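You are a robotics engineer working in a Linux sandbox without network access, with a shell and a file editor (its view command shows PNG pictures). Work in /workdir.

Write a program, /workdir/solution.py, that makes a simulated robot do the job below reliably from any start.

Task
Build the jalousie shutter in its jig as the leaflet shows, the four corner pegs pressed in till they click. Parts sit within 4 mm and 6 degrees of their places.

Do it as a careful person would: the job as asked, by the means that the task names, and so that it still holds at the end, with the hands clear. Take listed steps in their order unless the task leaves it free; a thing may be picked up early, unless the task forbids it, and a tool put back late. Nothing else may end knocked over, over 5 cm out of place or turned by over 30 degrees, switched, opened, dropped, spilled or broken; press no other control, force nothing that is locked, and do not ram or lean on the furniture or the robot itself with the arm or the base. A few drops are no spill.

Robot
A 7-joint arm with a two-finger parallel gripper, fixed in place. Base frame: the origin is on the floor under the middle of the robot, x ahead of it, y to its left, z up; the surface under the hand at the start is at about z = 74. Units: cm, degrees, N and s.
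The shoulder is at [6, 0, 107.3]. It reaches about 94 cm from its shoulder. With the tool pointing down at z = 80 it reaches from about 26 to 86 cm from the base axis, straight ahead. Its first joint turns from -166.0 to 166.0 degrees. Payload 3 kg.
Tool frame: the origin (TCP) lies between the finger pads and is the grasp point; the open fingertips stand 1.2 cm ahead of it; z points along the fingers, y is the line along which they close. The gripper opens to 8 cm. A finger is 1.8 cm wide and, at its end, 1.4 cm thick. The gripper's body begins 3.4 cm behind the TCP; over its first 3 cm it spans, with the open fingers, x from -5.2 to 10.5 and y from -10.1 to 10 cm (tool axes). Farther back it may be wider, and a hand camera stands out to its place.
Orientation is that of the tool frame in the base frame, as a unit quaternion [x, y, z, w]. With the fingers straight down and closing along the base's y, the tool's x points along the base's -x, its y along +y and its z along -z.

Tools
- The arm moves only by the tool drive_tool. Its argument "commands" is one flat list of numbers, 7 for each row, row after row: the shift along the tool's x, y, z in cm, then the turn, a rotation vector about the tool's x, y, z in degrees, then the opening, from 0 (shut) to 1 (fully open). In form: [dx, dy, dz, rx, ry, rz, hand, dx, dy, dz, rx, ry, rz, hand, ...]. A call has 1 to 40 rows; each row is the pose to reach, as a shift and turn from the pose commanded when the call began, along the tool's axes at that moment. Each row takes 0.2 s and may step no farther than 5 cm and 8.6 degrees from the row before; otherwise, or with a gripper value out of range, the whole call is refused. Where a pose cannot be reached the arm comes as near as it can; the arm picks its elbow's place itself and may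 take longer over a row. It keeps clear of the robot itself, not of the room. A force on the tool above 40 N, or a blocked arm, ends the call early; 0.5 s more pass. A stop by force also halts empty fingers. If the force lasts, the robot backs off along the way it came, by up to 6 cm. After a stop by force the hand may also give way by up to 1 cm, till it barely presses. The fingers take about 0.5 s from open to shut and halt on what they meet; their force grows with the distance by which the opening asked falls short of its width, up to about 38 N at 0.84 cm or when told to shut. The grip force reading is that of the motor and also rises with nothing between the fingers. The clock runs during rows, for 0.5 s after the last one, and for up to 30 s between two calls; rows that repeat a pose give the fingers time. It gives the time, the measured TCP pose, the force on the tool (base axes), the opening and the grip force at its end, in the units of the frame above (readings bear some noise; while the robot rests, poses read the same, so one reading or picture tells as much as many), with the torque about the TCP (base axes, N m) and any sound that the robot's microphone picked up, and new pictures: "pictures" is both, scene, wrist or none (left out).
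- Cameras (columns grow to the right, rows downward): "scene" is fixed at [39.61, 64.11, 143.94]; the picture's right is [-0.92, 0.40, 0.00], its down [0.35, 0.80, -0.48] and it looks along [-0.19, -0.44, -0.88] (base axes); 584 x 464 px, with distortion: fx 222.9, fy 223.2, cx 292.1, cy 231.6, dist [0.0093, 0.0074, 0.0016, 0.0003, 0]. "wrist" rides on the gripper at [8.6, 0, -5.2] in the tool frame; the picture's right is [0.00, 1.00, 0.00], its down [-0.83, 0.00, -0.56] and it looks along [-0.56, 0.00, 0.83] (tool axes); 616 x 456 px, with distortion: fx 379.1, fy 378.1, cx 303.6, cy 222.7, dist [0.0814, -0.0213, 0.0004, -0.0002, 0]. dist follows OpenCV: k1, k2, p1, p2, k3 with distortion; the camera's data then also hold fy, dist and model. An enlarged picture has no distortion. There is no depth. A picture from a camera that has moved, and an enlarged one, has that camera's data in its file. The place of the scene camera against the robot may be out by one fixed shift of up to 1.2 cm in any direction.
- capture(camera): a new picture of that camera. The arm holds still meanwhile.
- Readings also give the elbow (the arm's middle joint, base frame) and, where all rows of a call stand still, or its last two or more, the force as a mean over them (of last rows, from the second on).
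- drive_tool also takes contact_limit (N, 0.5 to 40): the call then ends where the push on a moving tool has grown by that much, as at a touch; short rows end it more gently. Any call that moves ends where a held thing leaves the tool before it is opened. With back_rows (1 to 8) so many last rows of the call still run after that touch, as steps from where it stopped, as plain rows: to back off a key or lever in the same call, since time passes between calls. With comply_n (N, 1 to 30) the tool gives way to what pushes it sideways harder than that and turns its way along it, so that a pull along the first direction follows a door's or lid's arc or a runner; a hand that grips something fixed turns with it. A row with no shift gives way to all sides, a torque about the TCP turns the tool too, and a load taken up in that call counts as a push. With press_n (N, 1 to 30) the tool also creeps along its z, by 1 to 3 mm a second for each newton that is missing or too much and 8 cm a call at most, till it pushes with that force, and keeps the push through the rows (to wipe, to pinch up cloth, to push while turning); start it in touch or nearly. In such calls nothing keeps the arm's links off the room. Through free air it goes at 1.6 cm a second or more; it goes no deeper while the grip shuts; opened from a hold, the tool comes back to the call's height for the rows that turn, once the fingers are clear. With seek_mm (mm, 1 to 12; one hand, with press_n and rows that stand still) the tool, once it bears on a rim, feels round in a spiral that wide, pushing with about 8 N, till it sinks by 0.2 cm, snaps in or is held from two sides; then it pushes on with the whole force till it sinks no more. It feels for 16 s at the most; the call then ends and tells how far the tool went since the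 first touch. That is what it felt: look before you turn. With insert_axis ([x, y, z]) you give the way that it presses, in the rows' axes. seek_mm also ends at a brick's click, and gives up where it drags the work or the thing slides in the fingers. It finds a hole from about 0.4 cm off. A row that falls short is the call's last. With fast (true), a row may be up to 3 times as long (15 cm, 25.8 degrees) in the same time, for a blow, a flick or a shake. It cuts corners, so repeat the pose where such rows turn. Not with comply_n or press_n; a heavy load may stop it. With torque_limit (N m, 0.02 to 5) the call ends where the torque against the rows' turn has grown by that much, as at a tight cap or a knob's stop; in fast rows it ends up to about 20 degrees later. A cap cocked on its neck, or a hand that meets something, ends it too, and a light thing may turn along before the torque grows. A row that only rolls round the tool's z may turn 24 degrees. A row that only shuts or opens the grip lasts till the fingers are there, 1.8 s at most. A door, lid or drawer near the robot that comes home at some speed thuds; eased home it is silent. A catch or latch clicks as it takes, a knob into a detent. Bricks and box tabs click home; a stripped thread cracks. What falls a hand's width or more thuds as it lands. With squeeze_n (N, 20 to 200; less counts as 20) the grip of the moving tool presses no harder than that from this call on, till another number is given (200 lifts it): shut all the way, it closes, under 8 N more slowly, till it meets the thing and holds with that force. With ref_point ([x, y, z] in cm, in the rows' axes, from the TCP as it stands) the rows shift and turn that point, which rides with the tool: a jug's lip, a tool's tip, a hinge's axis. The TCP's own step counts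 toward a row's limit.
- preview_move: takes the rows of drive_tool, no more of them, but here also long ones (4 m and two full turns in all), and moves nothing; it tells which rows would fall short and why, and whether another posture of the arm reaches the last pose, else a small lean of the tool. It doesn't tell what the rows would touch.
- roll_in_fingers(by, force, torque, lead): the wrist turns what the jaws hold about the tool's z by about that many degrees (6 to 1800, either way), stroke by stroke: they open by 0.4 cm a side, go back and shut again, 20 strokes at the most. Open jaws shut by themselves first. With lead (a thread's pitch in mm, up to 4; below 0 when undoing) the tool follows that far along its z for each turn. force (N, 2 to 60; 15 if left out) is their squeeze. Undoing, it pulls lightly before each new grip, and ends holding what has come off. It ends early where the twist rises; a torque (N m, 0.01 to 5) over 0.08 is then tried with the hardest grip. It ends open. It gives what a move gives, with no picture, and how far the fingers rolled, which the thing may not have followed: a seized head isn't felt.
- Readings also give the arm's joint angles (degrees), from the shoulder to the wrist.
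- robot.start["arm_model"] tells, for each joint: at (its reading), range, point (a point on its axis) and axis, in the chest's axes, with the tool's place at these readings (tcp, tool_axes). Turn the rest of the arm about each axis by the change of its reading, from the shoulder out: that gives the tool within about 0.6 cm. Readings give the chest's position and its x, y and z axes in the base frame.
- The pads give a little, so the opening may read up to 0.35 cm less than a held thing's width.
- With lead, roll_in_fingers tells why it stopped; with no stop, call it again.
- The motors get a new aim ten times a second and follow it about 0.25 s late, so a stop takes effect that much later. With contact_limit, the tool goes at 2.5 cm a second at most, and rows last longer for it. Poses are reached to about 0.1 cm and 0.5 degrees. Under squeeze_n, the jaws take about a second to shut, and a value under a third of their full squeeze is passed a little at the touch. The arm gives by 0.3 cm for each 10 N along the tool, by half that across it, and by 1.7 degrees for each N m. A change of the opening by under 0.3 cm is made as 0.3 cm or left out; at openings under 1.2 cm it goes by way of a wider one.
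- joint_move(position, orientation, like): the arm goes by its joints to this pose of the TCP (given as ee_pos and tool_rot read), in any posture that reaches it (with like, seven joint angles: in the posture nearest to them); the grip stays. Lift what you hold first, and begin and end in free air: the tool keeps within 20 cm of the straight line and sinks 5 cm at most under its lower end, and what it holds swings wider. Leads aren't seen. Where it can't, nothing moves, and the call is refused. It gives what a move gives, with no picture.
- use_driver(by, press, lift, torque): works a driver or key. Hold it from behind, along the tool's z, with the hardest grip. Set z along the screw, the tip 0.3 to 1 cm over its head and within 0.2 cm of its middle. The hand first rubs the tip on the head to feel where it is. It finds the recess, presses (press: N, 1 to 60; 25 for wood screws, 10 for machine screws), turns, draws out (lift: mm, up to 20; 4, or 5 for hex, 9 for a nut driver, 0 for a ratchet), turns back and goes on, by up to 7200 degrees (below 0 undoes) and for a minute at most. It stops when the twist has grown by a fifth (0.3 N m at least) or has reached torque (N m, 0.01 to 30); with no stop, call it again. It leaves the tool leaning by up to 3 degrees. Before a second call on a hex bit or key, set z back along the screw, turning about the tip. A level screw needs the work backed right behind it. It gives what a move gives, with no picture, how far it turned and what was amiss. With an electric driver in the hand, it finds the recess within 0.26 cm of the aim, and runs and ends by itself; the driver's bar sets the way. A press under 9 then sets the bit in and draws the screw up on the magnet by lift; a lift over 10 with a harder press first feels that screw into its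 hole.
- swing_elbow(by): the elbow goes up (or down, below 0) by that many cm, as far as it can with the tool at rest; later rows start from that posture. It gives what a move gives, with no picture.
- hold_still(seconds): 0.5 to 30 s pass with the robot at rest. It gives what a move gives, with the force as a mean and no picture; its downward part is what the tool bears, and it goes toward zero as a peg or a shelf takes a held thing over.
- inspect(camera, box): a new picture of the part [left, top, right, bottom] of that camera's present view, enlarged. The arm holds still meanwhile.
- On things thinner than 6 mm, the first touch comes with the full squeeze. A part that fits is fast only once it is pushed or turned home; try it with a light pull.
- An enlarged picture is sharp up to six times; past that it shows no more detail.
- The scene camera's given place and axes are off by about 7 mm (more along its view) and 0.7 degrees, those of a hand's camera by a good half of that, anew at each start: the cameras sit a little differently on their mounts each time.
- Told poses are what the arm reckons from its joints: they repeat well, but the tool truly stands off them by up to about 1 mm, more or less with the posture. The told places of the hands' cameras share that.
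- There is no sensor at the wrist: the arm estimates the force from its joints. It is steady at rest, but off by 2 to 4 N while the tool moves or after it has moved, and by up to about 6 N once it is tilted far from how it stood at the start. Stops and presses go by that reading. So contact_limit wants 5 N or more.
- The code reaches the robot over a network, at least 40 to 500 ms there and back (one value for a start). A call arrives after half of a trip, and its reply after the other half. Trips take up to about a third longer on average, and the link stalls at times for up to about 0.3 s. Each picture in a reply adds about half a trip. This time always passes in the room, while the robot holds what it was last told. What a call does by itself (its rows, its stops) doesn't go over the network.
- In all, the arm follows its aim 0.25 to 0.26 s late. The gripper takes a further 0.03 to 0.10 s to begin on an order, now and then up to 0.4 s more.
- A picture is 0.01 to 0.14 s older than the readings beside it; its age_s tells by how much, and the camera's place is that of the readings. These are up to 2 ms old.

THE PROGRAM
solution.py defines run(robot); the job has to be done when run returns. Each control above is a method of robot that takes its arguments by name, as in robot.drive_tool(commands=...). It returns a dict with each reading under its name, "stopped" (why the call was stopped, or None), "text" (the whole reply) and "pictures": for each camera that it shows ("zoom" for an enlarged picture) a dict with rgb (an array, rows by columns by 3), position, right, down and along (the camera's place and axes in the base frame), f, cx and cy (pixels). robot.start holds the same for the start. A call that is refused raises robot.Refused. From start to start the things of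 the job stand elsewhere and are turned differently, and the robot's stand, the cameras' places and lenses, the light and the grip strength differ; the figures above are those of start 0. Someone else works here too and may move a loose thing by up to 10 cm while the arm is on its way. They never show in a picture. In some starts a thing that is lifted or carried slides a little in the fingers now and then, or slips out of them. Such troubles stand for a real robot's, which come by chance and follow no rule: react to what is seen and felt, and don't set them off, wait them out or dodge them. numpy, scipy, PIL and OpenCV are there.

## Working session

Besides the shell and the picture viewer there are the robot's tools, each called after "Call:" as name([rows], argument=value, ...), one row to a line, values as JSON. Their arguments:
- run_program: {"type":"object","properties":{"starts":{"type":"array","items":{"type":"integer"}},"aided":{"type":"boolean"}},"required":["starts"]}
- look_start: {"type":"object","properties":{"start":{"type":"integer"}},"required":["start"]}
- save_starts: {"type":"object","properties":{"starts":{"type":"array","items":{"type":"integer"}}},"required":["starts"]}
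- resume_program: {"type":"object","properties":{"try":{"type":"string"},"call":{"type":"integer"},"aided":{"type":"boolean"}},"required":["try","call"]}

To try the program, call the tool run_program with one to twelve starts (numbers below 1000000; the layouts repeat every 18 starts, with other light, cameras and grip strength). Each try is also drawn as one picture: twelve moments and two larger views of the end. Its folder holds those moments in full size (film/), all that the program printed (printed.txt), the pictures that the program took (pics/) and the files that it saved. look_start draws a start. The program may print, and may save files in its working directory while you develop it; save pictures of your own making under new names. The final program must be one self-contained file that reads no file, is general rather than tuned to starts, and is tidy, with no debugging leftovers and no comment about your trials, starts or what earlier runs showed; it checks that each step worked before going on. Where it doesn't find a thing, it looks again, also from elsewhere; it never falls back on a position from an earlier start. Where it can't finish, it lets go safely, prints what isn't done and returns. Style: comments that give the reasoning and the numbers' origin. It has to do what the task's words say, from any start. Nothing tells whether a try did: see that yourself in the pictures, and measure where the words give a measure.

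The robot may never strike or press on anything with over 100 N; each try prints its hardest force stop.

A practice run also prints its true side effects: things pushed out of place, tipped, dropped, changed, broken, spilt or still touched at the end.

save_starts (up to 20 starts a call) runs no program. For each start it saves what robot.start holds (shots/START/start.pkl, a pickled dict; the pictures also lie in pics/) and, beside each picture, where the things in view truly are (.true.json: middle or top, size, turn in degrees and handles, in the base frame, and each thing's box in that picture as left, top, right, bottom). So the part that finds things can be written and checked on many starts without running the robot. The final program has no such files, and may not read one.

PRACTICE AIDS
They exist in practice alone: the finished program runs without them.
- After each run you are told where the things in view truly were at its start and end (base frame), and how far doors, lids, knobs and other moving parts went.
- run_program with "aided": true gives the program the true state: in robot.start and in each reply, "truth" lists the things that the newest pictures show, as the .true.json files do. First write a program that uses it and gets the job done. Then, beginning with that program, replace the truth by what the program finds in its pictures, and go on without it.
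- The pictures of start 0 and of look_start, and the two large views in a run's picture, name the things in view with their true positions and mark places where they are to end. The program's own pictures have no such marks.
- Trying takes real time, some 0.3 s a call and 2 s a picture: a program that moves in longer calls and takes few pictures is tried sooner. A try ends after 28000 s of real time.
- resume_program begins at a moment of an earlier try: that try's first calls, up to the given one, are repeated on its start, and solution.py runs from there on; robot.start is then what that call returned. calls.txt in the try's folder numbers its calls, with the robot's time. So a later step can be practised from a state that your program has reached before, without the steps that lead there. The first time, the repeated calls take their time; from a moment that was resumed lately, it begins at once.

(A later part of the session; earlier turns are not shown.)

```bash
cd /workdir && cat src/c_arm.py src/d_job.py
```

```text
# ---------------------------------------------------------------------------------------------
# The arm
# ---------------------------------------------------------------------------------------------

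FULL_OPENING = 8.0
FINGERTIP = 1.2                          # ahead of the TCP
CAMERA = shift(8.6, 0.0, -5.2) @ turn(y=-34.37) @ turn(z=90)     # as given, in the tool's frame


def facing_down(heading=0.0, lean=0.0):
    """The tool's attitude with the camera looking toward heading and the fingers leaning that way."""
    return turn(z=heading) @ turn(y=180 - lean)


def tilt_and_heading(pose):
    """Splits the tool's attitude into a turn about the vertical and then a tilt about a level axis."""
    axis = np.cross(-Z, pose[:3, 2])
    tilt = axis / (norm(axis) + 1e-12) * np.degrees(np.arctan2(norm(axis), -pose[2, 2]))
    return tilt, bearing(-(turn(*-tilt) @ pose)[:3, 0])


def hand_points(opening):
    """Points on the fingers and on the underside of the hand, in the tool's frame."""
    # A finger is 1.4 thick at its end, 1.8 at the top of its pad, and flares to 2.6.
    backs = [(np.interp(-z, (-1.2, 0.8, 2.4), (1.4, 1.8, 2.6)), z) for z in np.linspace(1.2, -2.4, 10)]
    fingers = [(x, side * (opening / 2 + y), z) for x in (-0.9, 0, 0.9) for side in (-1, 1)
               for y, z in ((0, 1.2), (0.7, 1.2), *backs)]
    body = [(x, y, -3.45) for x in (-2, 0, 2) for y in np.linspace(-9.4, 9.4, 39)]
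    corners = [(x, y, z) for x in (-2, 0, 2) for y in (-10.1, 10.1) for z in np.arange(-4.3, -9, -0.5)]
    brackets = [(x, y, z) for x, z in ((-5.2, -4.4), (9.9, -4.9)) for y in np.linspace(-3, 3, 7)]
    return np.array(fingers + body + corners + brackets)


def clearance(tool, opening, things):
    """How near the hand comes to any of the things."""
    points = apply(tool, hand_points(opening))
    return min(thing.distance(points).min() for thing in things)


def way_out(tool):
    """The steepest way up that stays between the pads."""
    way = Z - tool[2, 1] * tool[:3, 1]
    return way / norm(way)


class Mishap(Exception):
    """A step went wrong and may be tried again."""


class Arm:
    def __init__(self, robot):
        self.robot, self.reply = robot, robot.start
        self.shoulder = np.add(robot.start['chest position'], (6.0, 0.0, 0.0))
        self.aim, self.asked = self.pose, FULL_OPENING
        self.load = None                 # the held part, in the tool's frame
        self.let_go = None               # the part that last left the fingers, where it did so
        self.mount = np.eye(4)           # the hand camera's true pose against its told one
        self.camera_shifts = []

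    @property
    def pose(self):
        pose = shift(*self.reply['ee_pos'])
        pose[:3, :3] = Rotation.from_quat(self.reply['tool_rot']).as_matrix()
        return pose

    def twist(self, pose):
        """About what the last joint reads at this pose; its range is -209 to 119."""
        return wrap(bearing(pose[:3, 3] - self.shoulder) - tilt_and_heading(pose)[1], -225)

    def strain(self, pose):
        """Grows as the wrist nears its limits at this pose, with the elbow on top; endless out of reach."""
        # By the arm's model the last joint lies 20.7 behind the TCP and 8.8 beside the wrist's centre, and the
        # elbow is 39.3 from that and 32.7 from the shoulder. The given reach puts these 28 to 71.5 apart.
        flange = pose[:3, 3] - 20.7 * pose[:3, 2] - self.shoulder
        out, up = norm(flange[:2]) - 8.8, flange[2]
        stretch = np.hypot(out, up)
        if not (28 < stretch < 71.5 and -190 < self.twist(pose) < 106):
            return np.inf
        bend = np.arccos((stretch ** 2 + 39.3 ** 2 - 32.7 ** 2) / (2 * 39.3 * stretch))
        pitch = np.degrees(np.arctan2(out, up) + bend) + 12        # the fifth joint's axis is 12 off that line
        hand = (turn(y=-pitch) @ turn(z=-bearing(flange)) @ pose)[:3, :3]        # against the forearm, which is z
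        fifth, sixth = bearing(hand[:, 2]), np.degrees(np.arccos(hand[2, 2]))
        seventh = wrap(bearing(-hand[2] * (1, -1, 0)), self.twist(pose) - 180)
        # A straight wrist flips over at the least sideways move.
        excess = max(0, abs(seventh + 42) - 148, abs(fifth) - 90, 3 * (10 - sixth), 36 * (stretch - 69))
        return abs(seventh + 30) / 60 + excess / 6

    def reaches(self, pose):
        return self.strain(pose) < 8

    def drive(self, poses, **options):
        """Runs through the poses, one a row. Tells whether it got there without a stop."""
        rows = [np.r_[offset(self.aim, pose), self.asked / FULL_OPENING] for pose in poses]
        try:
            self.reply = self.robot.drive_tool(commands=np.ravel(rows).tolist(), **options)
        except self.robot.Refused as refusal:
            raise Mishap(f'the arm refused a move ({refusal})') from refusal
        log_call(self, poses[-1], options)  #DBG
        # Rows count from the commanded pose, which isn't told. It is tracked, and pulled toward the
        # noisier reading a little at a time; after a stop only the reading is left.
        miss = offset(poses[-1], self.pose)
        followed = not self.reply['stopped'] and norm(miss[:3]) < 0.2 and norm(miss[3:]) < 0.8
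        self.aim = poses[-1] @ from_six(0.3 * miss) if followed else self.pose
        if self.load and (self.reply['opening'] < 0.15 or 'left the tool' in (self.reply['stopped'] or '')):
            self.unload()
            raise Mishap(f'a {self.let_go.shape.name} slipped out of the fingers')
        return not self.reply['stopped'] and norm(miss[:3]) < 1.0 and norm(miss[3:]) < 2.0

    def path(self, start, end, step):
        """Rows from start to end that ease in and out and turn the way the last joint allows."""
        first, last = (np.r_[tilt_and_heading(pose)[0], bearing(pose[:3, 3] - self.shoulder) - self.twist(pose)]
                       for pose in (start, end))
        count = int(1.3 * max(norm(end[:3, 3] - start[:3, 3]) / step, norm(last - first) / 7.5)) + 1
        poses = []
        for k in range(1, count + 1):
            share = k / count - 0.3 * np.sin(2 * np.pi * k / count) / (2 * np.pi)
            attitude = first + share * (last - first)
            pose = turn(*attitude[:3]) @ facing_down(attitude[3])
            pose[:3, 3] = start[:3, 3] + share * (end[:3, 3] - start[:3, 3])
            poses.append(pose)
        return poses

    def move(self, *stations, step=4.0, picture=False, exact=False, **options):
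        """Goes straight from station to station, with a row's rest at each as the arm lags."""
        poses = []
        for start, end in zip((self.aim, *stations), stations):
            poses += self.path(start, end, step) + [end]
        if exact:
            # The arm drops the last 0.7 mm and 0.35 degrees of a move that fades out, so end briskly.
            poses[-1:] = [raised(stations[-1], 0.3) @ turn(z=1.5)] * 2 + [stations[-1]] * 2
        if picture:
            poses.append(stations[-1])
        while poses:
            # A call holds 40 rows, and its turns are only unambiguous up to half a turn.
            count = next((k for k, pose in enumerate(poses[:40]) if norm(offset(self.aim, pose)[3:]) > 160), 40)
            rows, poses = poses[:count], poses[count:]
            if not self.drive(rows, **options, **({'pictures': 'wrist'} if picture and not poses else {})):
                return False
        return True

    def over(self, pose, floor):
        """The pose, raised as far as it takes to keep the hand and its load above floor."""
        points = np.vstack([hand_points(self.asked)] + ([self.load.corners] if self.load else []))
        return raised(pose, max(0.0, floor - apply(pose, points)[:, 2].min()))

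    def travel(self, goal, floor, *vias, **options):
        """Goes to the goal by way of the vias, keeping above floor except for straight up and down."""
        stations = [self.over(pose, floor) for pose in (self.aim, *vias, goal)]
        if stations[0][2, 3] < self.aim[2, 3] + 0.1:
            del stations[0]
        if stations[-1][2, 3] < goal[2, 3] + 0.1:
            del stations[-1]
        if not self.move(*stations, goal, **options):
            raise Mishap('the arm did not get to where it was sent')

    def feel(self, goal, limit=8.0):
        """Creeps to the goal till something is touched. Gives how far short of it the tool stands."""
        way = goal[:3, 3] - self.aim[:3, 3]
        short = np.inf
        # The force reading wanders by 2 to 4 while the arm moves, so a touch counts once it comes again.
        for _ in range(3):
            arrived = self.move(goal, step=0.5, contact_limit=limit)
            before, short = short, (goal[:3, 3] - self.pose[:3, 3]) @ way / norm(way)
            if arrived or not 0.15 < short < before - 0.15:
                break
        return short

    def straighten(self, floor):
        """Puts the elbow back on top; it wanders aside over many moves, and that costs reach."""
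        if abs(self.reply['joint angles'][2]) < 30:
            return
        # On a move by the joints the tool may sink by 5, and the ends of its load by more.
        goal = self.over(self.aim, floor + (10 if self.load else 5))
        if goal[2, 3] > self.aim[2, 3]:
            self.move(goal)
        if goal[2, 3] < self.pose[2, 3] + 3:
            angles, twist = self.reply['joint angles'], np.clip(self.twist(goal), -170, 80)
            like = [bearing(goal[:3, 3] - self.shoulder), 20, 0, angles[3], 0, 60, twist]
            attitude = Rotation.from_matrix(facing_down(like[0] - twist)[:3, :3]).as_quat().tolist()
            with contextlib.suppress(self.robot.Refused):
                self.reply = self.robot.joint_move(position=goal[:3, 3].tolist(), orientation=attitude, like=like)
                log_call(self, self.aim, {'swing': 1})  #DBG
                self.aim = self.pose

    def set_opening(self, opening):
        self.unload()
        self.asked = opening
        self.drive([self.aim] * 2)
        return self.reply['opening']

    def unload(self):
        if self.load:
            self.load, self.let_go = None, Thing(self.load.shape, self.pose @ self.load.pose)

    def withdraw(self, distance, **options):
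        self.move(shift(*(distance * way_out(self.aim))) @ self.aim, step=1.5, **options)

    def press(self, poses, force, **options):
        """Runs through the poses while it bears straight down with this force."""
        self.drive(poses, press_n=force, insert_axis=(-self.aim[2, :3]).tolist(), **options)

    def wiggle(self, goal, radius, force, **options):
        """Bears down while it circles twice over the goal, so that a part which stands on a rim slips in."""
        level = at_height(goal, self.aim[2, 3])
        circle = [shift(*apply(turn(z=angle), radius * X)) @ level for angle in range(0, 721, 45)]
        self.press(circle + [level] * 3, force, **options)

    def view(self):
        """The hand camera's picture of this moment."""
        pictures = self.reply.get('pictures') or {}
        if 'wrist' not in pictures:
            pictures = self.robot.capture(camera='wrist')['pictures']
        picture = pictures['wrist']
        # The camera's told place is steadier than the tool's reading, but has one shift against it.
        self.camera_shifts.append(picture['position'] - (self.pose @ CAMERA)[:3, 3])
        view = View({**picture, 'position': picture['position'] - np.median(self.camera_shifts, axis=0)}, self.mount)
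        view.tool, view.opening = view.told @ inv(CAMERA), self.reply['opening']
        if norm(self.aim - view.tool) < 0.2:
            self.aim = self.aim @ from_six(0.6 * offset(self.aim, view.tool))
        return view


# ---------------------------------------------------------------------------------------------
# The bench: what lies where
# ---------------------------------------------------------------------------------------------

TABLE = 74.0
TALLEST = 6.2            # over the table: the pegs in their block, and the tallest thing at the start
SURE = 0.7               # true finds have a quality of about 0.9 and more, false ones under 0.65
LIKELY = 0.55            # enough for a thing that is expected at that very place
HOLDERS = {SLAT: 'rack', PEG: 'block'}


def enough(shape):
    """The quality from which a find counts. Bare wood shows only faint edges against the table."""
    return 0.6 if shape.colour == 'wood' else SURE


class Bench:
    def __init__(self, arm):
        self.arm, self.table = arm, TABLE
        self.jig, self.built, self.loose = None, [], []
        self.emptied = []        # holders with nothing left in them
        self.lost = []           # things as they were last seen, to be sought there
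        self.seats = {SLAT: list(RACK_SEATS), PEG: list(BLOCK_SEATS)}       # the holders' filled ones
        self.area = None         # the sides of an outline within which there is surely table

    @property
    def fixed(self):
        return [self.jig, *self.built]

    @property
    def top(self):
        return max([self.table + TALLEST] + [thing.corners[:, 2].max() for thing in self.loose])

    def besides(self, *things):
        return [thing for thing in self.fixed + self.loose + self.emptied if thing not in things]

    def obstacles(self, *things):
        """All but these things, and the table; it is set 0.2 low, as the fingertips may come nearer to it."""
        slab = Shape('table', None, [box((-99, 99), (-99, 99), (-9, -PLATE - 0.2))], None, [])
        return self.besides(*things) + [Thing(slab, self.jig.pose)]

    def known(self, name):
        return [thing for thing in self.loose if thing.shape.name == name]

    def placed(self, name):
        return [thing for thing in self.built if thing.shape.name == name]

    def unseen(self, kind):
        """How many parts of this kind aren't accounted for."""
        return KIT[kind] - len(self.placed(kind.name) + self.known(kind.name) + self.seats.get(kind, []))

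    def left_in(self, holder, part):
        """The holder's filled seats, but for this part's."""
        return [seat for seat in self.seats[part.shape] if norm((holder.pose @ seat - part.pose)[:3, 3]) > 1]

    def lose(self, thing):
        self.loose.remove(thing)
        self.lost.append(thing)

    # -- Looking ---------------------------------------------------------------------------

    def look(self, pose):
        self.arm.asked = FULL_OPENING
        self.arm.travel(pose, self.top + 2.3, picture=True)
        view = self.arm.view()
        self.arm.straighten(self.top)
        return view

    def look_at(self, point, distance, headings, leans=range(-25, 35, 5)):
        """Looks at a point of the jig's frame, as steeply as the arm can; headings are the jig's too."""
        for lean, heading in itertools.product(leans, headings):
            pose = self.jig.pose @ facing_down(heading, lean)
            pose[:3, 3] = apply(self.jig.pose, point) - pose[:3, :3] @ apply(CAMERA, distance * Z)
            if self.arm.reaches(pose):
                return self.look(pose)
        return self.look(self.arm.aim)

    def spot_jig(self):
        """Finds the jig in the scene picture, and makes sure of it with the hand camera. Gives that view."""
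        robot, first, rest = self.arm.robot, self.arm.aim, shift(z=TABLE + PLATE)
        for swing in (0, -35, 35, -70):
            # Swung aside, the arm hides something else, and the hand camera sees another part of the table.
            views = [self.look(turn(z=swing) @ first)] if swing else []
            views.append(View((robot.capture(camera='scene') if swing else robot.start)['pictures']['scene']))
            hits = [hit for view in views for hit in search(view, JIG, rest, (0, 0), 95, step=1.5, count=3)[:2]]
            for _, pose in hits:
                away = pose[:2, 1] @ (pose[:2, 3] - self.arm.shoulder[:2]) > 0
                self.jig = Thing(JIG, at_height(pose @ turn(z=180 * (not away)), TABLE + PLATE))
                view = self.look_at((0, 0, 0), 36, [90])
                for _, pose in search(view, JIG, rest, self.jig.pose[:3, 3], 4, step=0.7, count=2):
                    # Till the camera is calibrated, the jig may seem up to 1.5 higher or lower than it is.
                    pose = best_nearby(view, JIG, pose, (*[span(1.5, 0.3)] * 3, [0], [0], span(2, 1)), 0.15)
                    pose = refine([view], JIG, pose, [1, 1, 1, 1, 1, 3])
                    dbg('spot', round(quality(view, JIG, pose), 2), loud=quality(view, JIG, pose) < 0.75)  #DBG
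                    if quality(view, JIG, pose) > LIKELY:
                        yaw = bearing(self.jig.pose[:3, 0])
                        yaw += wrap(2 * (bearing(pose[:3, 0]) - yaw)) / 2
                        self.jig.pose = shift(*pose[:2, 3], TABLE + PLATE) @ turn(z=yaw)
                        return view
        raise Mishap('the jig is not to be seen')

    def explore(self):
        """Finds the jig, calibrates the hand camera on it and looks for the parts on either side."""
        self.arm.mount = np.eye(4)
        views = [self.spot_jig(), self.look_at((30, 0, 0), 42, [80]), self.look_at((0, -3, 0), 35, [90], [15, 5])]
        views += [self.look(self.jig.pose @ shift(0, -4, 24) @ facing_down(heading)) for heading in (60, 160, 260)]
        views.append(self.look_at((-29, 0, 0), 44, [270]))
        self.arm.mount, self.jig.pose = calibrate(views, self.jig.pose)
        dbg('mount', offset(np.eye(4), self.arm.mount), 'jig', xyy(self.jig.pose))  #DBG
        if np.median([quality(view, JIG, self.jig.pose) for view in views]) < LIKELY:
            raise Mishap('the views of the jig do not agree')
        self.table = self.jig.pose[2, 3] - PLATE
        for view in (views[1], views[6], views[0], views[5]):
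            view.pose, view.tool = view.told @ self.arm.mount, view.told @ inv(CAMERA)
            self.survey(view)
        self.area = ConvexHull(np.vstack([thing.corners[:, :2] for thing in self.besides()])).equations

    def track(self, thing, view, others):
        """Fits the thing anew near its last place, and gives the quality of that fit."""
        pose = refine([view], thing.shape, thing.pose, level_spread(thing.pose, 0.5, 0.1), others,
                      (0.4, 0.3, 0.2, 0.1, 0.05, 0, 0))
        score = quality(view, thing.shape, pose, others)
        dbg('track', thing.shape.name, offset(thing.pose, pose), round(score, 2))  #DBG
        if score > LIKELY:
            thing.pose = pose
        return score

    def survey(self, view, kinds=(RAIL, STILE, STRIP)):
        """Forgets the loose things that this view shows to be gone, and looks for missing ones on the table."""
        for thing in list(self.loose):
            others = self.besides(thing)
            if in_sight(view, thing, others) and self.track(thing, view, others) < enough(thing.shape):
                self.loose.remove(thing)
        wanted = [(holder_shape(kind, seats), 0.0, 1 - len(self.known(HOLDERS[kind])))
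                  for kind, seats in self.seats.items() if seats]
        wanted += [(kind, kind.size[2] / 2, self.unseen(kind)) for kind in kinds]
        for shape, rest, count in wanted:
            if count < 1:
                continue
            # A holder that is partly empty differs from itself turned round.
            turns = 180 if shape in KIT or np.allclose(shape.corners.mean(0)[:2], 0) else 360
            hits = search(view, shape, shift(z=self.table + rest), self.jig.pose[:3, 3], 75,
                          turns=turns, others=self.besides())
            dbg('search', shape.name, [(round(q, 2), xyy(inv(self.jig.pose) @ p).round(1).tolist()) for q, p in hits if q > 0.5])  #DBG
            for score, pose in hits:
                thing, others = Thing(shape, pose), self.besides()
                if count and score > enough(shape) and in_sight(view, thing, others) and not overlaps(thing, others):
                    thing = slotted(thing, [view]) if shape is STILE else thing
                    if thing:
                        self.loose.append(thing)
                        count -= 1
        show('survey', view, self.loose)  #DBG

    def look_around(self, pose):
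        self.survey(self.look_at((inv(self.jig.pose) @ pose)[:3, 3] * (1, 1, 0), 44, [90, 270]))

    def find_fallen(self, kind, near):
        """Looks from three sides for a part that may lie anyhow, and on anything, near this pose."""
        point = (inv(self.jig.pose) @ near)[:3, 3] * (1, 1, 0)
        # The hand stays on the side of the jig's near edge, away from the leaflet and the walls.
        heading = bearing(point - (0, -30, 0))
        views = [self.look_at(point, 38, [heading, heading + 180])]
        self.survey(views[0], ())
        for side in (-1, 1):
            views.append(self.look_at(point, 33, heading + side * np.array([60, 45, 30]), range(-10, 35, 5)))
        score, pose = hunt(views, kind, at_height(near, self.table)[:3, 3], self.besides())
        dbg('hunt', kind.name, round(score, 2), None if pose is None else offset(self.jig.pose, pose), loud=True)  #DBG
        for view in views: show('hunt', view, self.besides() + [Thing(kind, pose)] * (pose is not None))  #DBG
        if score < LIKELY:
            return
        part = Thing(kind, pose)
        if kind in (SLAT, STRIP) and pose[2, 2] < 0:
            part.pose = pose @ turn(x=180)
        if kind is STILE and not part.roll():
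            part = slotted(part, views)
        if part:
            self.loose.append(part)

    def find(self, name, kind):
        """The loose things of this name, one at least; kind is it, or stands in it."""
        places = [self.jig.pose @ shift(x, y) for x, y in itertools.product((0, 24, -24, 44, -44), (-12, 8))]
        for place in places:
            if not self.known(name):
                self.look_around(place)
        if not self.known(name) and name != kind.name:
            # The holder isn't filled as it should be, so its parts are sought one by one.
            self.seats[kind] = []
            raise Mishap(f'the {name} is not to be seen')
        for place in places:
            if not self.known(name):
                self.find_fallen(kind, place)
        if not self.known(name):
            raise Mishap(f'no {name} is to be seen')
        return self.known(name)

    def seek(self, kind):
        """Looks for the parts of this kind, and for holders, where they were lost or let go."""
        self.lost += [self.arm.let_go] * bool(self.arm.let_go)
        self.arm.let_go = None
        while self.lost:
            thing = self.lost[-1]
            if kind not in HOLDERS or thing.shape.name in HOLDERS.values():
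                self.look_around(thing.pose)
            if self.unseen(kind):
                self.find_fallen(kind, thing.pose)
            self.lost.pop()

    # -- Free room -------------------------------------------------------------------------

    def borne(self, frames, length):
        """Which of the jig's frames have the table, or at its height the plate, under this length along their x."""
        ends = apply_each(frames, np.array([-X, X]) * length / 2)
        middle = ends.mean(1)
        on_plate = (abs(middle[:, :2]) < (12, 7.5)).all(1)
        feet = apply(self.jig.pose, 0.8 * ends + 0.2 * middle[:, None])[..., :2]
        on_table = (feet @ self.area[:, :2].T + self.area[:, 2] < 0).all((1, 2))
        # The leaflet stands behind the jig, from y = 14 on.
        return np.where(middle[:, 2] < -PLATE / 2, on_table, on_plate) & (ends[..., 1].max(1) < 12.5)

    def room(self, frames, points, part):
        """For each frame, how near its points come to anything but the part."""
        points = apply_each(self.jig.pose @ frames, points).reshape(-1, 3)
        distances = np.min([thing.distance(points) for thing in self.besides(part)], axis=0)
        return distances.reshape(len(frames), -1).min(1)
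```

```bash
cd /workdir && cat src/e_hands.py
```

```text
# ---------------------------------------------------------------------------------------------
# Taking, carrying and setting down
# ---------------------------------------------------------------------------------------------

class Grip:
    """How a kind of part is taken; in each list the best value comes first.

    offsets: from its middle toward the camera, which bring its far end into the picture.
    bites: how far the fingertips reach down from its top. plays: between each pad and the part.
    spread: how far it may sit off the planned place in the fingers, along its own axes.
    proof: how much better the picture has to fit before it is believed to have turned in them.
    """

    def __init__(self, offsets, bites, plays, spread, proof=0.08):
        self.offsets, self.bites, self.plays, self.spread, self.proof = offsets, bites, plays, spread, proof


LONG = (0.2, 0.1, 0.3, 0.3, 2.0, 0.3)
GRIPS = {'rail': Grip((2.5, 3.5, 4.5, 1.5, 5.5, 0), (2.0, 1.3, 0.9), (0.5, 0.25), LONG),
         'stile': Grip((0, 1, -1, 2, -2, 3.5, 5, 7, 9, 11), (2.0, 1.3, 0.9), (0.5, 0.25), LONG),
         'cover strip': Grip((9, 10, 11, 8, 6.5, 5, 3, 1, 12.5), (0.85,), (0.5, 0.25), LONG),
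         'slat': Grip((2, 3, 4, 5, 1, 0, 6), (1.85, 1.2), (0.2,), (0.05, 0.1, 0.15, 0.3, 1.0, 0.3)),
         # By its shank, with the head just over the pads. Their groove keeps it in line.
         'peg': Grip((0,), (3.3,), (0.8, 0.55), (0.05, 0.1, 0.15, 0.3, 0.3, 0.01), 0.25)}
ROOM = 0.3               # clearance that the hand should keep
CLOSE_FIT = (0.15, 0.1, 0.05, 0.02, 0.0, 0.0)


def fingertips_at(pose, heading=0.0, lean=0.0):
    """The tool over the pose's origin, with the lowest corner of its fingertips level with it."""
    height = FINGERTIP * np.cos(np.radians(lean)) + 0.9 * np.sin(np.radians(abs(lean)))
    return pose @ shift(z=height) @ facing_down(heading, lean)


def grasps(part):
    """The ways to take the part as it lies: cost, the tool's pose in its frame, width and play."""
    grip, roll, (width, height) = GRIPS[part.shape.name], part.roll(), part.section()
    if part.shape is PEG and part.pose[2, 2] < 0.7:
        # A lying peg is taken with the fingers leaning toward its tip as far as the camera allows.
        frame = turn(z=bearing(part.pose[2, :3])) @ turn(y=90) @ turn(z=180)
        for lean, along in itertools.product((-28, -24, -20), (0.1, -0.4)):
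            yield lean + 28 - along, fingertips_at(frame @ shift(along, 0, -0.45), 0, lean), SHANK_WIDTH, 0.6
        return
    width, plays = (SHANK_WIDTH if part.shape is PEG else width), ((0.5, 0.25) if roll % 180 else grip.plays)
    # A peg is round, so it can be taken from any side, but the pads' groove wants it upright.
    yaws, leans = (range(0, 360, 15), [0]) if part.shape is PEG else ((0, 180), range(-24, 25, 4))
    for yaw, lean, (a, along), (b, bite), (c, play) in itertools.product(
            yaws, leans, *map(enumerate, (grip.offsets, grip.bites, plays))):
        spot = turn(x=roll) @ turn(z=yaw) @ shift(-along, 0, height / 2 - min(bite, height - 0.12))
        yield a + 5 * b + 2 * c + max(lean / 4, -lean / 2), fingertips_at(spot, 0, lean), width, play


class Hands:
    def __init__(self, arm, bench):
        self.arm, self.bench = arm, bench
        self.origin = None       # the pose from which the load was taken
        self.settled = None      # where it should sit in the fingers, but for small errors
        self.blocked = []        # poses of the tool where the fingers didn't get round a part
        self.told = np.eye(4)    # from true poses to those that the arm has to be told hereabouts

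    def tool_for(self, place):
        """The pose to tell the arm that brings the load to this place in the jig's frame."""
        return self.told @ self.bench.jig.pose @ place @ inv(self.arm.load.pose)

    def cost(self, tool, opening, others):
        """Grows where the hand is cramped or the wrist strained; endless where it can't go."""
        strain = self.arm.strain(tool)
        room = clearance(tool, opening, others) if strain < np.inf else -1.0
        tries = sum(norm(tool[:3, 3] - pose[:3, 3]) < 1.5 and abs(tool[:3, 1] @ pose[:3, 1]) > 0.93
                    for pose in self.blocked)
        if room < -0.1 or tries > 1:
            return np.inf
        return 40 * max(0.0, ROOM - room) + strain + 10 * tries

    def plan(self, part, places, holder=None):
        """The least cost of bringing the part to one of the places, with its grasp, width, play and place."""
        others = self.bench.obstacles(holder or part)
        if holder:
            # The next slat doesn't count: it stands loosely, and leans away from the finger.
            neighbours = self.bench.left_in(holder, part) if part.shape is PEG else []
            others.append(Thing(holder_shape(part.shape, neighbours), holder.pose))
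        best = (np.inf,)
        for cost, grasp, width, play in sorted(grasps(part), key=lambda way: way[0]):
            if cost < best[0]:
                cost += self.cost(part.pose @ grasp, width + 2 * play, others)
            for place in places:
                if cost < best[0]:
                    total = cost + self.cost(self.bench.jig.pose @ place @ grasp, width + 2 * play, others)
                    best = (total, grasp, width, play, place) if total < best[0] else best
        return best

    def take(self, parts, places_for, holder=None):
        """Lifts the handiest of the parts, which may stand in a holder. Gives the place to bring it to."""
        arm, bench, name = self.arm, self.bench, parts[0].shape.name
        plans = {part: self.plan(part, places_for(part.shape), holder) for part in parts}
        part = min(parts, key=lambda part: plans[part][0] + 0.3 * norm((part.pose - bench.jig.pose)[:3, 3]))
        source, way = holder or part, plans[part][1:]
        cost = plans[part][0]  #DBG
        if not way:
            self.drag(source)
            raise Mishap(f'the fingers could not get at the {name}')
        grasp, width, play, place = way
        dbg('plan', name, round(cost, 1), 'grasp', grasp[:3, 3], 'lean', tilt_and_heading(grasp), way[1:3], loud=cost > 7)  #DBG
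        if holder:
            seat, left = inv(holder.pose) @ part.pose, bench.left_in(holder, part)
            rest = [Thing(holder_shape(part.shape, left), holder.pose)]

        def backed_off(distance):
            return shift(*(distance * way_out(part.pose @ grasp))) @ part.pose @ grasp

        arm.asked = width + 2 * play
        distance = max(2.5, norm(arm.over(backed_off(0), bench.top + 0.6) - backed_off(0)))
        arm.travel(backed_off(distance), bench.top + 2.3, exact=True, picture=True)
        view = arm.view()
        there = bench.track(source, view, bench.besides(source)) > LIKELY
        if there and holder:
            part.pose, rest[0].pose = holder.pose @ seat, holder.pose
            # A peg hardly stands out from its block, so little is asked of the part itself.
            there = bench.track(part, view, bench.besides(holder) + rest) > 0.3
        show('close', view, [source])  #DBG
        if not there:
            bench.lose(source)
            raise Mishap(f'the {name} is no longer where it was')
        arm.move(backed_off(distance - 0.6), exact=True)
        if arm.feel(backed_off(0), 6.0) > 0.25 or not -0.4 < arm.set_opening(0.0) - width < 0.3:
            self.blocked.append(backed_off(0))
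            arm.set_opening(width + 2 * play)
            arm.withdraw(distance)
            bench.lose(source)
            raise Mishap(f'the fingers did not get round the {name}')
        bench.loose.remove(source)
        if holder:
            bench.seats[part.shape] = left
            (bench.loose if left else bench.emptied).extend(rest)
        self.lift(part, grasp)
        return place

    def lift(self, part, grasp):
        """Lifts the part that has been gripped so; if need be, it is put back as it is given here."""
        arm = self.arm
        arm.load = Thing(part.shape, inv(grasp))
        self.origin, self.settled, self.told = part.pose, arm.load.pose, np.eye(4)
        arm.withdraw(max(3.0, norm(arm.over(arm.aim, self.floor()) - arm.aim)), picture=True)
        self.in_hand(arm.view())

    def floor(self):
        """The load is carried above this height. Held off its middle, its far end may sink."""
        return self.bench.top + 1.5 + 0.2 * abs(inv(self.arm.load.pose)[0, 3])

    def in_hand(self, view):
        """Measures how the load sits in the fingers, and tells how well the picture bears that out."""
        load, others = self.arm.load, self.bench.fixed
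        shape, grip = load.shape, GRIPS[load.shape.name]
        last, settled = view.tool @ load.pose, view.tool @ self.settled
        on_its_side = abs(load.pose[1, 2]) > 0.7
        spread = np.take(grip.spread, (0, 2, 1, 3, 5, 4) if on_its_side else range(6))
        pose = refine([view], shape, last, spread, others, CLOSE_FIT, settled)
        score = sharpness(view, shape, pose, others)
        dbg('tight', offset(settled, pose), round(score, 2))  #DBG
        # Between flat pads a part can only sink or be pushed up, and turn about them.
        pads, up = view.tool.copy(), way_out(view.tool)
        pads[:3, 0], pads[:3, 2] = np.cross(pads[:3, 1], up), up
        for along, swing, proof in ((0, 0, 0.06), (0.1, 20, grip.proof)):
            if score + proof < 1:
                slides = (span(along, 0.1), [0], np.arange(-1.8, 0.65, 0.1), [0], span(swing, 0.5), [0])
                slid = best_nearby(view, shape, last, slides, 0.05, others, pads)
                slid = refine([view], shape, slid, spread, others, CLOSE_FIT)
                dbg('slid', offset(pads, slid @ inv(settled) @ pads), round(score, 2), round(sharpness(view, shape, slid, others), 2), loud=sharpness(view, shape, slid, others) > score + proof)  #DBG
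                gain = sharpness(view, shape, slid, others) - score
                if shape is PEG:
                    # So little of a peg shows that a pose which hides its faint shank would win by its share.
                    old, new = (confirmed(view, shape, either, others)[1].sum() for either in (pose, slid))
                    dbg('count', old, new, loud=gain > proof)  #DBG
                    gain = min(gain, new / (old + 1) - 1)
                if gain > proof:
                    pose, score, self.settled = slid, sharpness(view, shape, slid, others), inv(view.tool) @ slid
        show('held', view, [Thing(shape, pose)])  #DBG
        if score < 0.55: dbg('in hand', shape.name, round(score, 2), _N[1], loud=True)  #DBG
        load.pose = inv(view.tool) @ pose
        return score

    def measure(self, doubt, least=0.0):
        """Measures the load and the work in one picture. Gives the view, and the load's place in the jig.

        doubt: how much of the arm's own error may have changed since the last time.
        """
        arm, bench = self.arm, self.bench
        view = arm.view()
        view.pose, view.tool = inv(self.told) @ view.pose, inv(self.told) @ view.tool
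        score = self.in_hand(view)
        before = view.pose  #DBG
        held = Thing(arm.load.shape, view.tool @ arm.load.pose)
        self.told = self.told @ register(view, bench.fixed, [held], doubt=doubt)
        dbg('register', offset(before, view.pose))  #DBG
        show('hover', view, bench.fixed + [Thing(arm.load.shape, view.tool @ arm.load.pose)])  #DBG
        if score < least:
            raise Mishap(f'the {arm.load.shape.name} does not sit in the fingers as it should')
        return view, inv(bench.jig.pose) @ view.tool @ arm.load.pose

    def carry(self, place, least=0.4):
        """Brings the load over this place of the jig's frame."""
        arm, jig = self.arm, self.bench.jig.pose
        self.told = np.eye(4)
        goal = arm.over(self.tool_for(place), self.floor())
        # A long part is turned in front of the jig's middle, so that it swings clear of the leaflet.
        swings_wide = arm.load.shape.size[0] > 30 and place[1, 3] > -5
        vias = [shift(*(-(place[1, 3] + 6) * jig[:3, 1])) @ goal] if swings_wide else []
        arm.travel(goal, self.floor(), *vias, step=3.0, picture=True, exact=True)
        self.measure(1.0, least)

    def line_up(self, place):
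        """Brings the load to this place, from just above, till a picture shows it there. Gives that view."""
        for _ in range(3):
            self.arm.move(self.tool_for(place), step=1.5, exact=True, picture=True)
            view, seen = self.measure(0.5, 0.4)
            corners = self.arm.load.shape.corners
            dbg('line up', offset(place, seen))  #DBG
            if abs(apply(seen, corners) - apply(place, corners)).max() < 0.3:
                break
        return view

    def release(self, opening):
        self.arm.set_opening(opening)
        self.arm.withdraw(3.0)

    def lower(self, place):
        """Brings the load to this place, and down till it touches."""
        self.carry(place, 0.0)
        goal = self.tool_for(place)
        self.arm.move(raised(goal, 3.0), exact=True, contact_limit=10)
        self.arm.feel(raised(goal, -0.2), 6.0)

    def set_down(self, place):
        self.lower(place)
        self.release(self.arm.reply['opening'] + 1.0)

    def put_back(self):
        self.set_down(inv(self.bench.jig.pose) @ self.origin)

    def poke(self, point, headings, leans=range(0, 25, 4)):
        """The best pose with shut fingertips on this point; it and the headings are in the jig's frame."""
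        jig, others = self.bench.jig.pose, self.bench.obstacles()
        poses = [(abs(lean), fingertips_at(jig @ shift(*point), heading, lean))
                 for heading, lean in itertools.product(headings, leans)]
        return min(poses, key=lambda way: way[0] + self.cost(raised(way[1], 0.5), 0.0, others))[1]

    # -- Parts that lie awkwardly ----------------------------------------------------------

    def touch(self, tool, above):
        """Comes down on this pose with shut fingers from so far above. Gives how far short it touched."""
        self.arm.asked = 0.0
        self.arm.travel(raised(tool, above), self.bench.top + 2.3, exact=True)
        return self.arm.feel(tool, 6.0)

    def scoop(self, slat, places):
        """Takes a slat that has fallen flat by its faces. Gives the one of the places to bring it to.

        It is lifted by its edges and laid like a seesaw on the posts at one end of the jig. With the
        hand leaning outward, one fingertip tips it onto the rail, and the other finger raises it.
        A site is a frame between the inner top edges of these posts, with x outward.
        """
        arm, jig, others = self.arm, self.bench.jig.pose, self.bench.obstacles(slat)
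        grasp, lean, stages = fingertips_at(shift(-0.8)), 28, []
        for angle in (45, 45, 50, 56, 63, 72, 90):
            # At this angle to the pads, the slat has its raised edge on one, 1.9 up, and its face at the other's tip.
            sin, cos = np.sin(np.radians(angle)), np.cos(np.radians(angle))
            grasped = (1.9 + 0.65 * cos) / sin
            opening = grasped * cos + 0.65 * sin if stages else 4.4
            tip = shift(-1.27, 0, FRAME - POST) @ turn(y=lean - angle) @ shift(3.8 - grasped, 0, 0.65) @ turn(y=angle)
            stages.append((opening, tip @ shift(opening / 2)))

        def cost(site, yaw, place):
            return (self.cost(jig @ site @ stages[0][1] @ turn(z=yaw) @ grasp, 4.4, others)
                    + self.cost(jig @ place @ grasp, 1.0, others))

        sites = [turn(z=yaw) @ shift(17.1, 0, POST) for yaw in (180, 0)]
        site, yaw, place = min(itertools.product(sites, (90, -90), places), key=lambda way: cost(*way))
        dbg('scoop', round(cost(site, yaw, place), 1), xyy(site), yaw, loud=True)  #DBG
        if cost(site, yaw, place) > 15:
            raise Mishap('there is no room to scoop up the slat')
        seesaw = site @ shift(0.6, 0, 0.3)
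        rests = [seesaw @ turn(z=way) @ turn(x=-slat.roll()) for way in (90, -90)]
        self.set_down(self.take([slat], lambda shape: rests))
        tools = [self.told @ jig @ site @ stage @ turn(z=yaw) @ grasp for _, stage in stages]
        arm.asked = stages[0][0]
        arm.travel(raised(tools[0], 3.0), self.bench.top + 0.5, exact=True)
        if arm.feel(tools[0], 6.0) < 0.3:
            for tool, (arm.asked, _) in zip(tools, stages):
                arm.drive([tool] * 2)
                show('scoop', arm.view(), [])  #DBG
            if 0.3 < arm.set_opening(0.0) < 0.9:
                self.lift(Thing(SLAT, jig @ raised(seesaw, 1.6) @ turn(z=yaw)), raised(grasp, -0.4))
                return place
        self.release(stages[0][0])
        raise Mishap('the fingers did not get round the slat')

    def drag(self, thing):
        """Slides a thing that the fingers can't get at into the open, with the shut fingertips on its top."""
        arm, bench, jig, length = self.arm, self.bench, self.bench.jig.pose, thing.shape.size[0]
        if thing.shape.name not in GRIPS or thing.shape is PEG:
            return bench.lose(thing)
        (width, height), frame = thing.section(), inv(jig) @ thing.pose @ turn(x=thing.roll())
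        outline = grid(np.linspace(-0.5, 0.5, 25) * length, (-width / 2, width / 2), [0])
        flanks = grid((-2, 0, 2), (-width / 2 - 1, width / 2 + 1), [0.1])

        def merit(step):
            frames = np.array([shift(*(share * step)) @ frame for share in (0.25, 0.5, 0.75, 1)])
            free = (bench.room(frames, outline, thing).min() > -0.1
                    and bench.borne(frames[-1:] @ shift(z=-height / 2), length)[0])
            remote = max(0.0, norm((jig @ frames[-1])[:2, 3] - arm.shoulder[:2]) - 72)
            return 5 * free + min(2.0, bench.room(frames[-1:], flanks, thing)[0]) - 0.1 * norm(step) - 0.3 * remote

        steps = [turn(z=angle)[:3, 0] * distance for angle in range(0, 360, 15) for distance in (2, 3.5, 5, 8)]
        step = max(steps, key=merit)
        heading = bearing(frame[:3, 0])
        spots = [apply(frame, (x, 0, height / 2)) for x in sorted(np.linspace(-0.38, 0.38, 9) * length, key=abs)]
        tools = [self.poke(spot, (heading, heading + 180)) for spot in spots]
        tool = next((tool for tool in tools if self.cost(raised(tool, 0.5), 0.0, bench.obstacles()) < 8), None)
        bench.lose(thing)
        dbg('drag', thing.shape.name, xyy(frame), step, merit(step), tool is not None, loud=True)  #DBG
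        if tool is not None and 0.15 < self.touch(raised(tool, -0.5), 2.0) < 0.8:
            shares = np.r_[np.zeros(10), np.linspace(0, 1, int(norm(step) / 0.3)), 1, 1]
            arm.press([shift(*(share * jig[:3, :3] @ step)) @ arm.aim for share in shares], 15.0)
        arm.withdraw(3.0)

    def stand_up(self, part):
        """Rolls a long part that lies on its side or back by a quarter turn toward its feet.

        It is set on its edge, tilted past its balance, and let go. Over the table the hand is too wide
        to tilt so far, so this is done across the top of a rail or stile. A site is a frame under
        that edge, with x the way that the part rolls; the hand leans that way too.
        """
        arm, bench, jig = self.arm, self.bench, self.bench.jig.pose
        (width, height), length = part.section(), part.shape.size[0]
        if part.shape.name == 'stile' and part.roll() != 180:
            # At 21 degrees to the jig its body fits between the rails, and it rolls on its laps' inner edges.
            edge, sites = 0.0, [turn(z=yaw) @ shift(-1.2, 0, FRAME) for yaw in (69, 111, -69, -111)]
        else:
            beds = [thing for thing in bench.besides(part)
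                    if thing.shape.name in ('rail', 'stile') and thing.pose[2, 2] > 0.999]
            edge = width / 2
            sites = [inv(jig) @ bed.pose @ turn(z=yaw) @ shift(x - bed.shape.size[0] / 2, 0, FRAME / 2)
                     for bed in beds for yaw in (0, 180) for x in np.arange(5, bed.shape.size[0] - 7, 3)]
        # The part needs room to roll, and the hand mustn't lean toward the leaflet.
        outline = grid(np.linspace(-1, height + 1, 5), np.linspace(-0.5, 0.5, 25) * length, [0.6])
        sites = [site for site in sites
                 if bench.room(site[None], outline, part)[0] > 0.45 and apply(site, 20 * X)[1] < 20]
        tilt = max(30.0, np.degrees(np.arctan2(edge, height / 2)) + 7)
        places = [site @ turn(y=tilt) @ shift(-edge, 0, height / 2) @ turn(z=yaw) @ turn(x=-part.roll())
                  for site in sites for yaw in (90, -90)]
        # Of a part on its side, the top has to trail, and so rises as it rolls.
        places = [place for place in places if place[2, 2] > 0 or part.roll() == 180 or part.shape is STRIP]
        place = self.take([part], lambda shape: places)
        dbg('stand up', part.shape.name, part.roll(), round(tilt), len(places), xyy(place), loud=True)  #DBG
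        self.lower(place)
        show('roll', arm.view(), [])  #DBG
        arm.unload()
        # The part sinks with the lower finger, which draws away from under it.
        start, ahead = arm.aim, way_out(arm.aim) * (1, 1, 0) / np.sin(np.radians(tilt))
        for share in np.linspace(0.2, 1, 5):
            arm.asked = width + 4 * share
            arm.drive([shift(*(share * ahead)) @ start] * 2)
            show('roll', arm.view(), [])  #DBG
        arm.withdraw(5.0)
```

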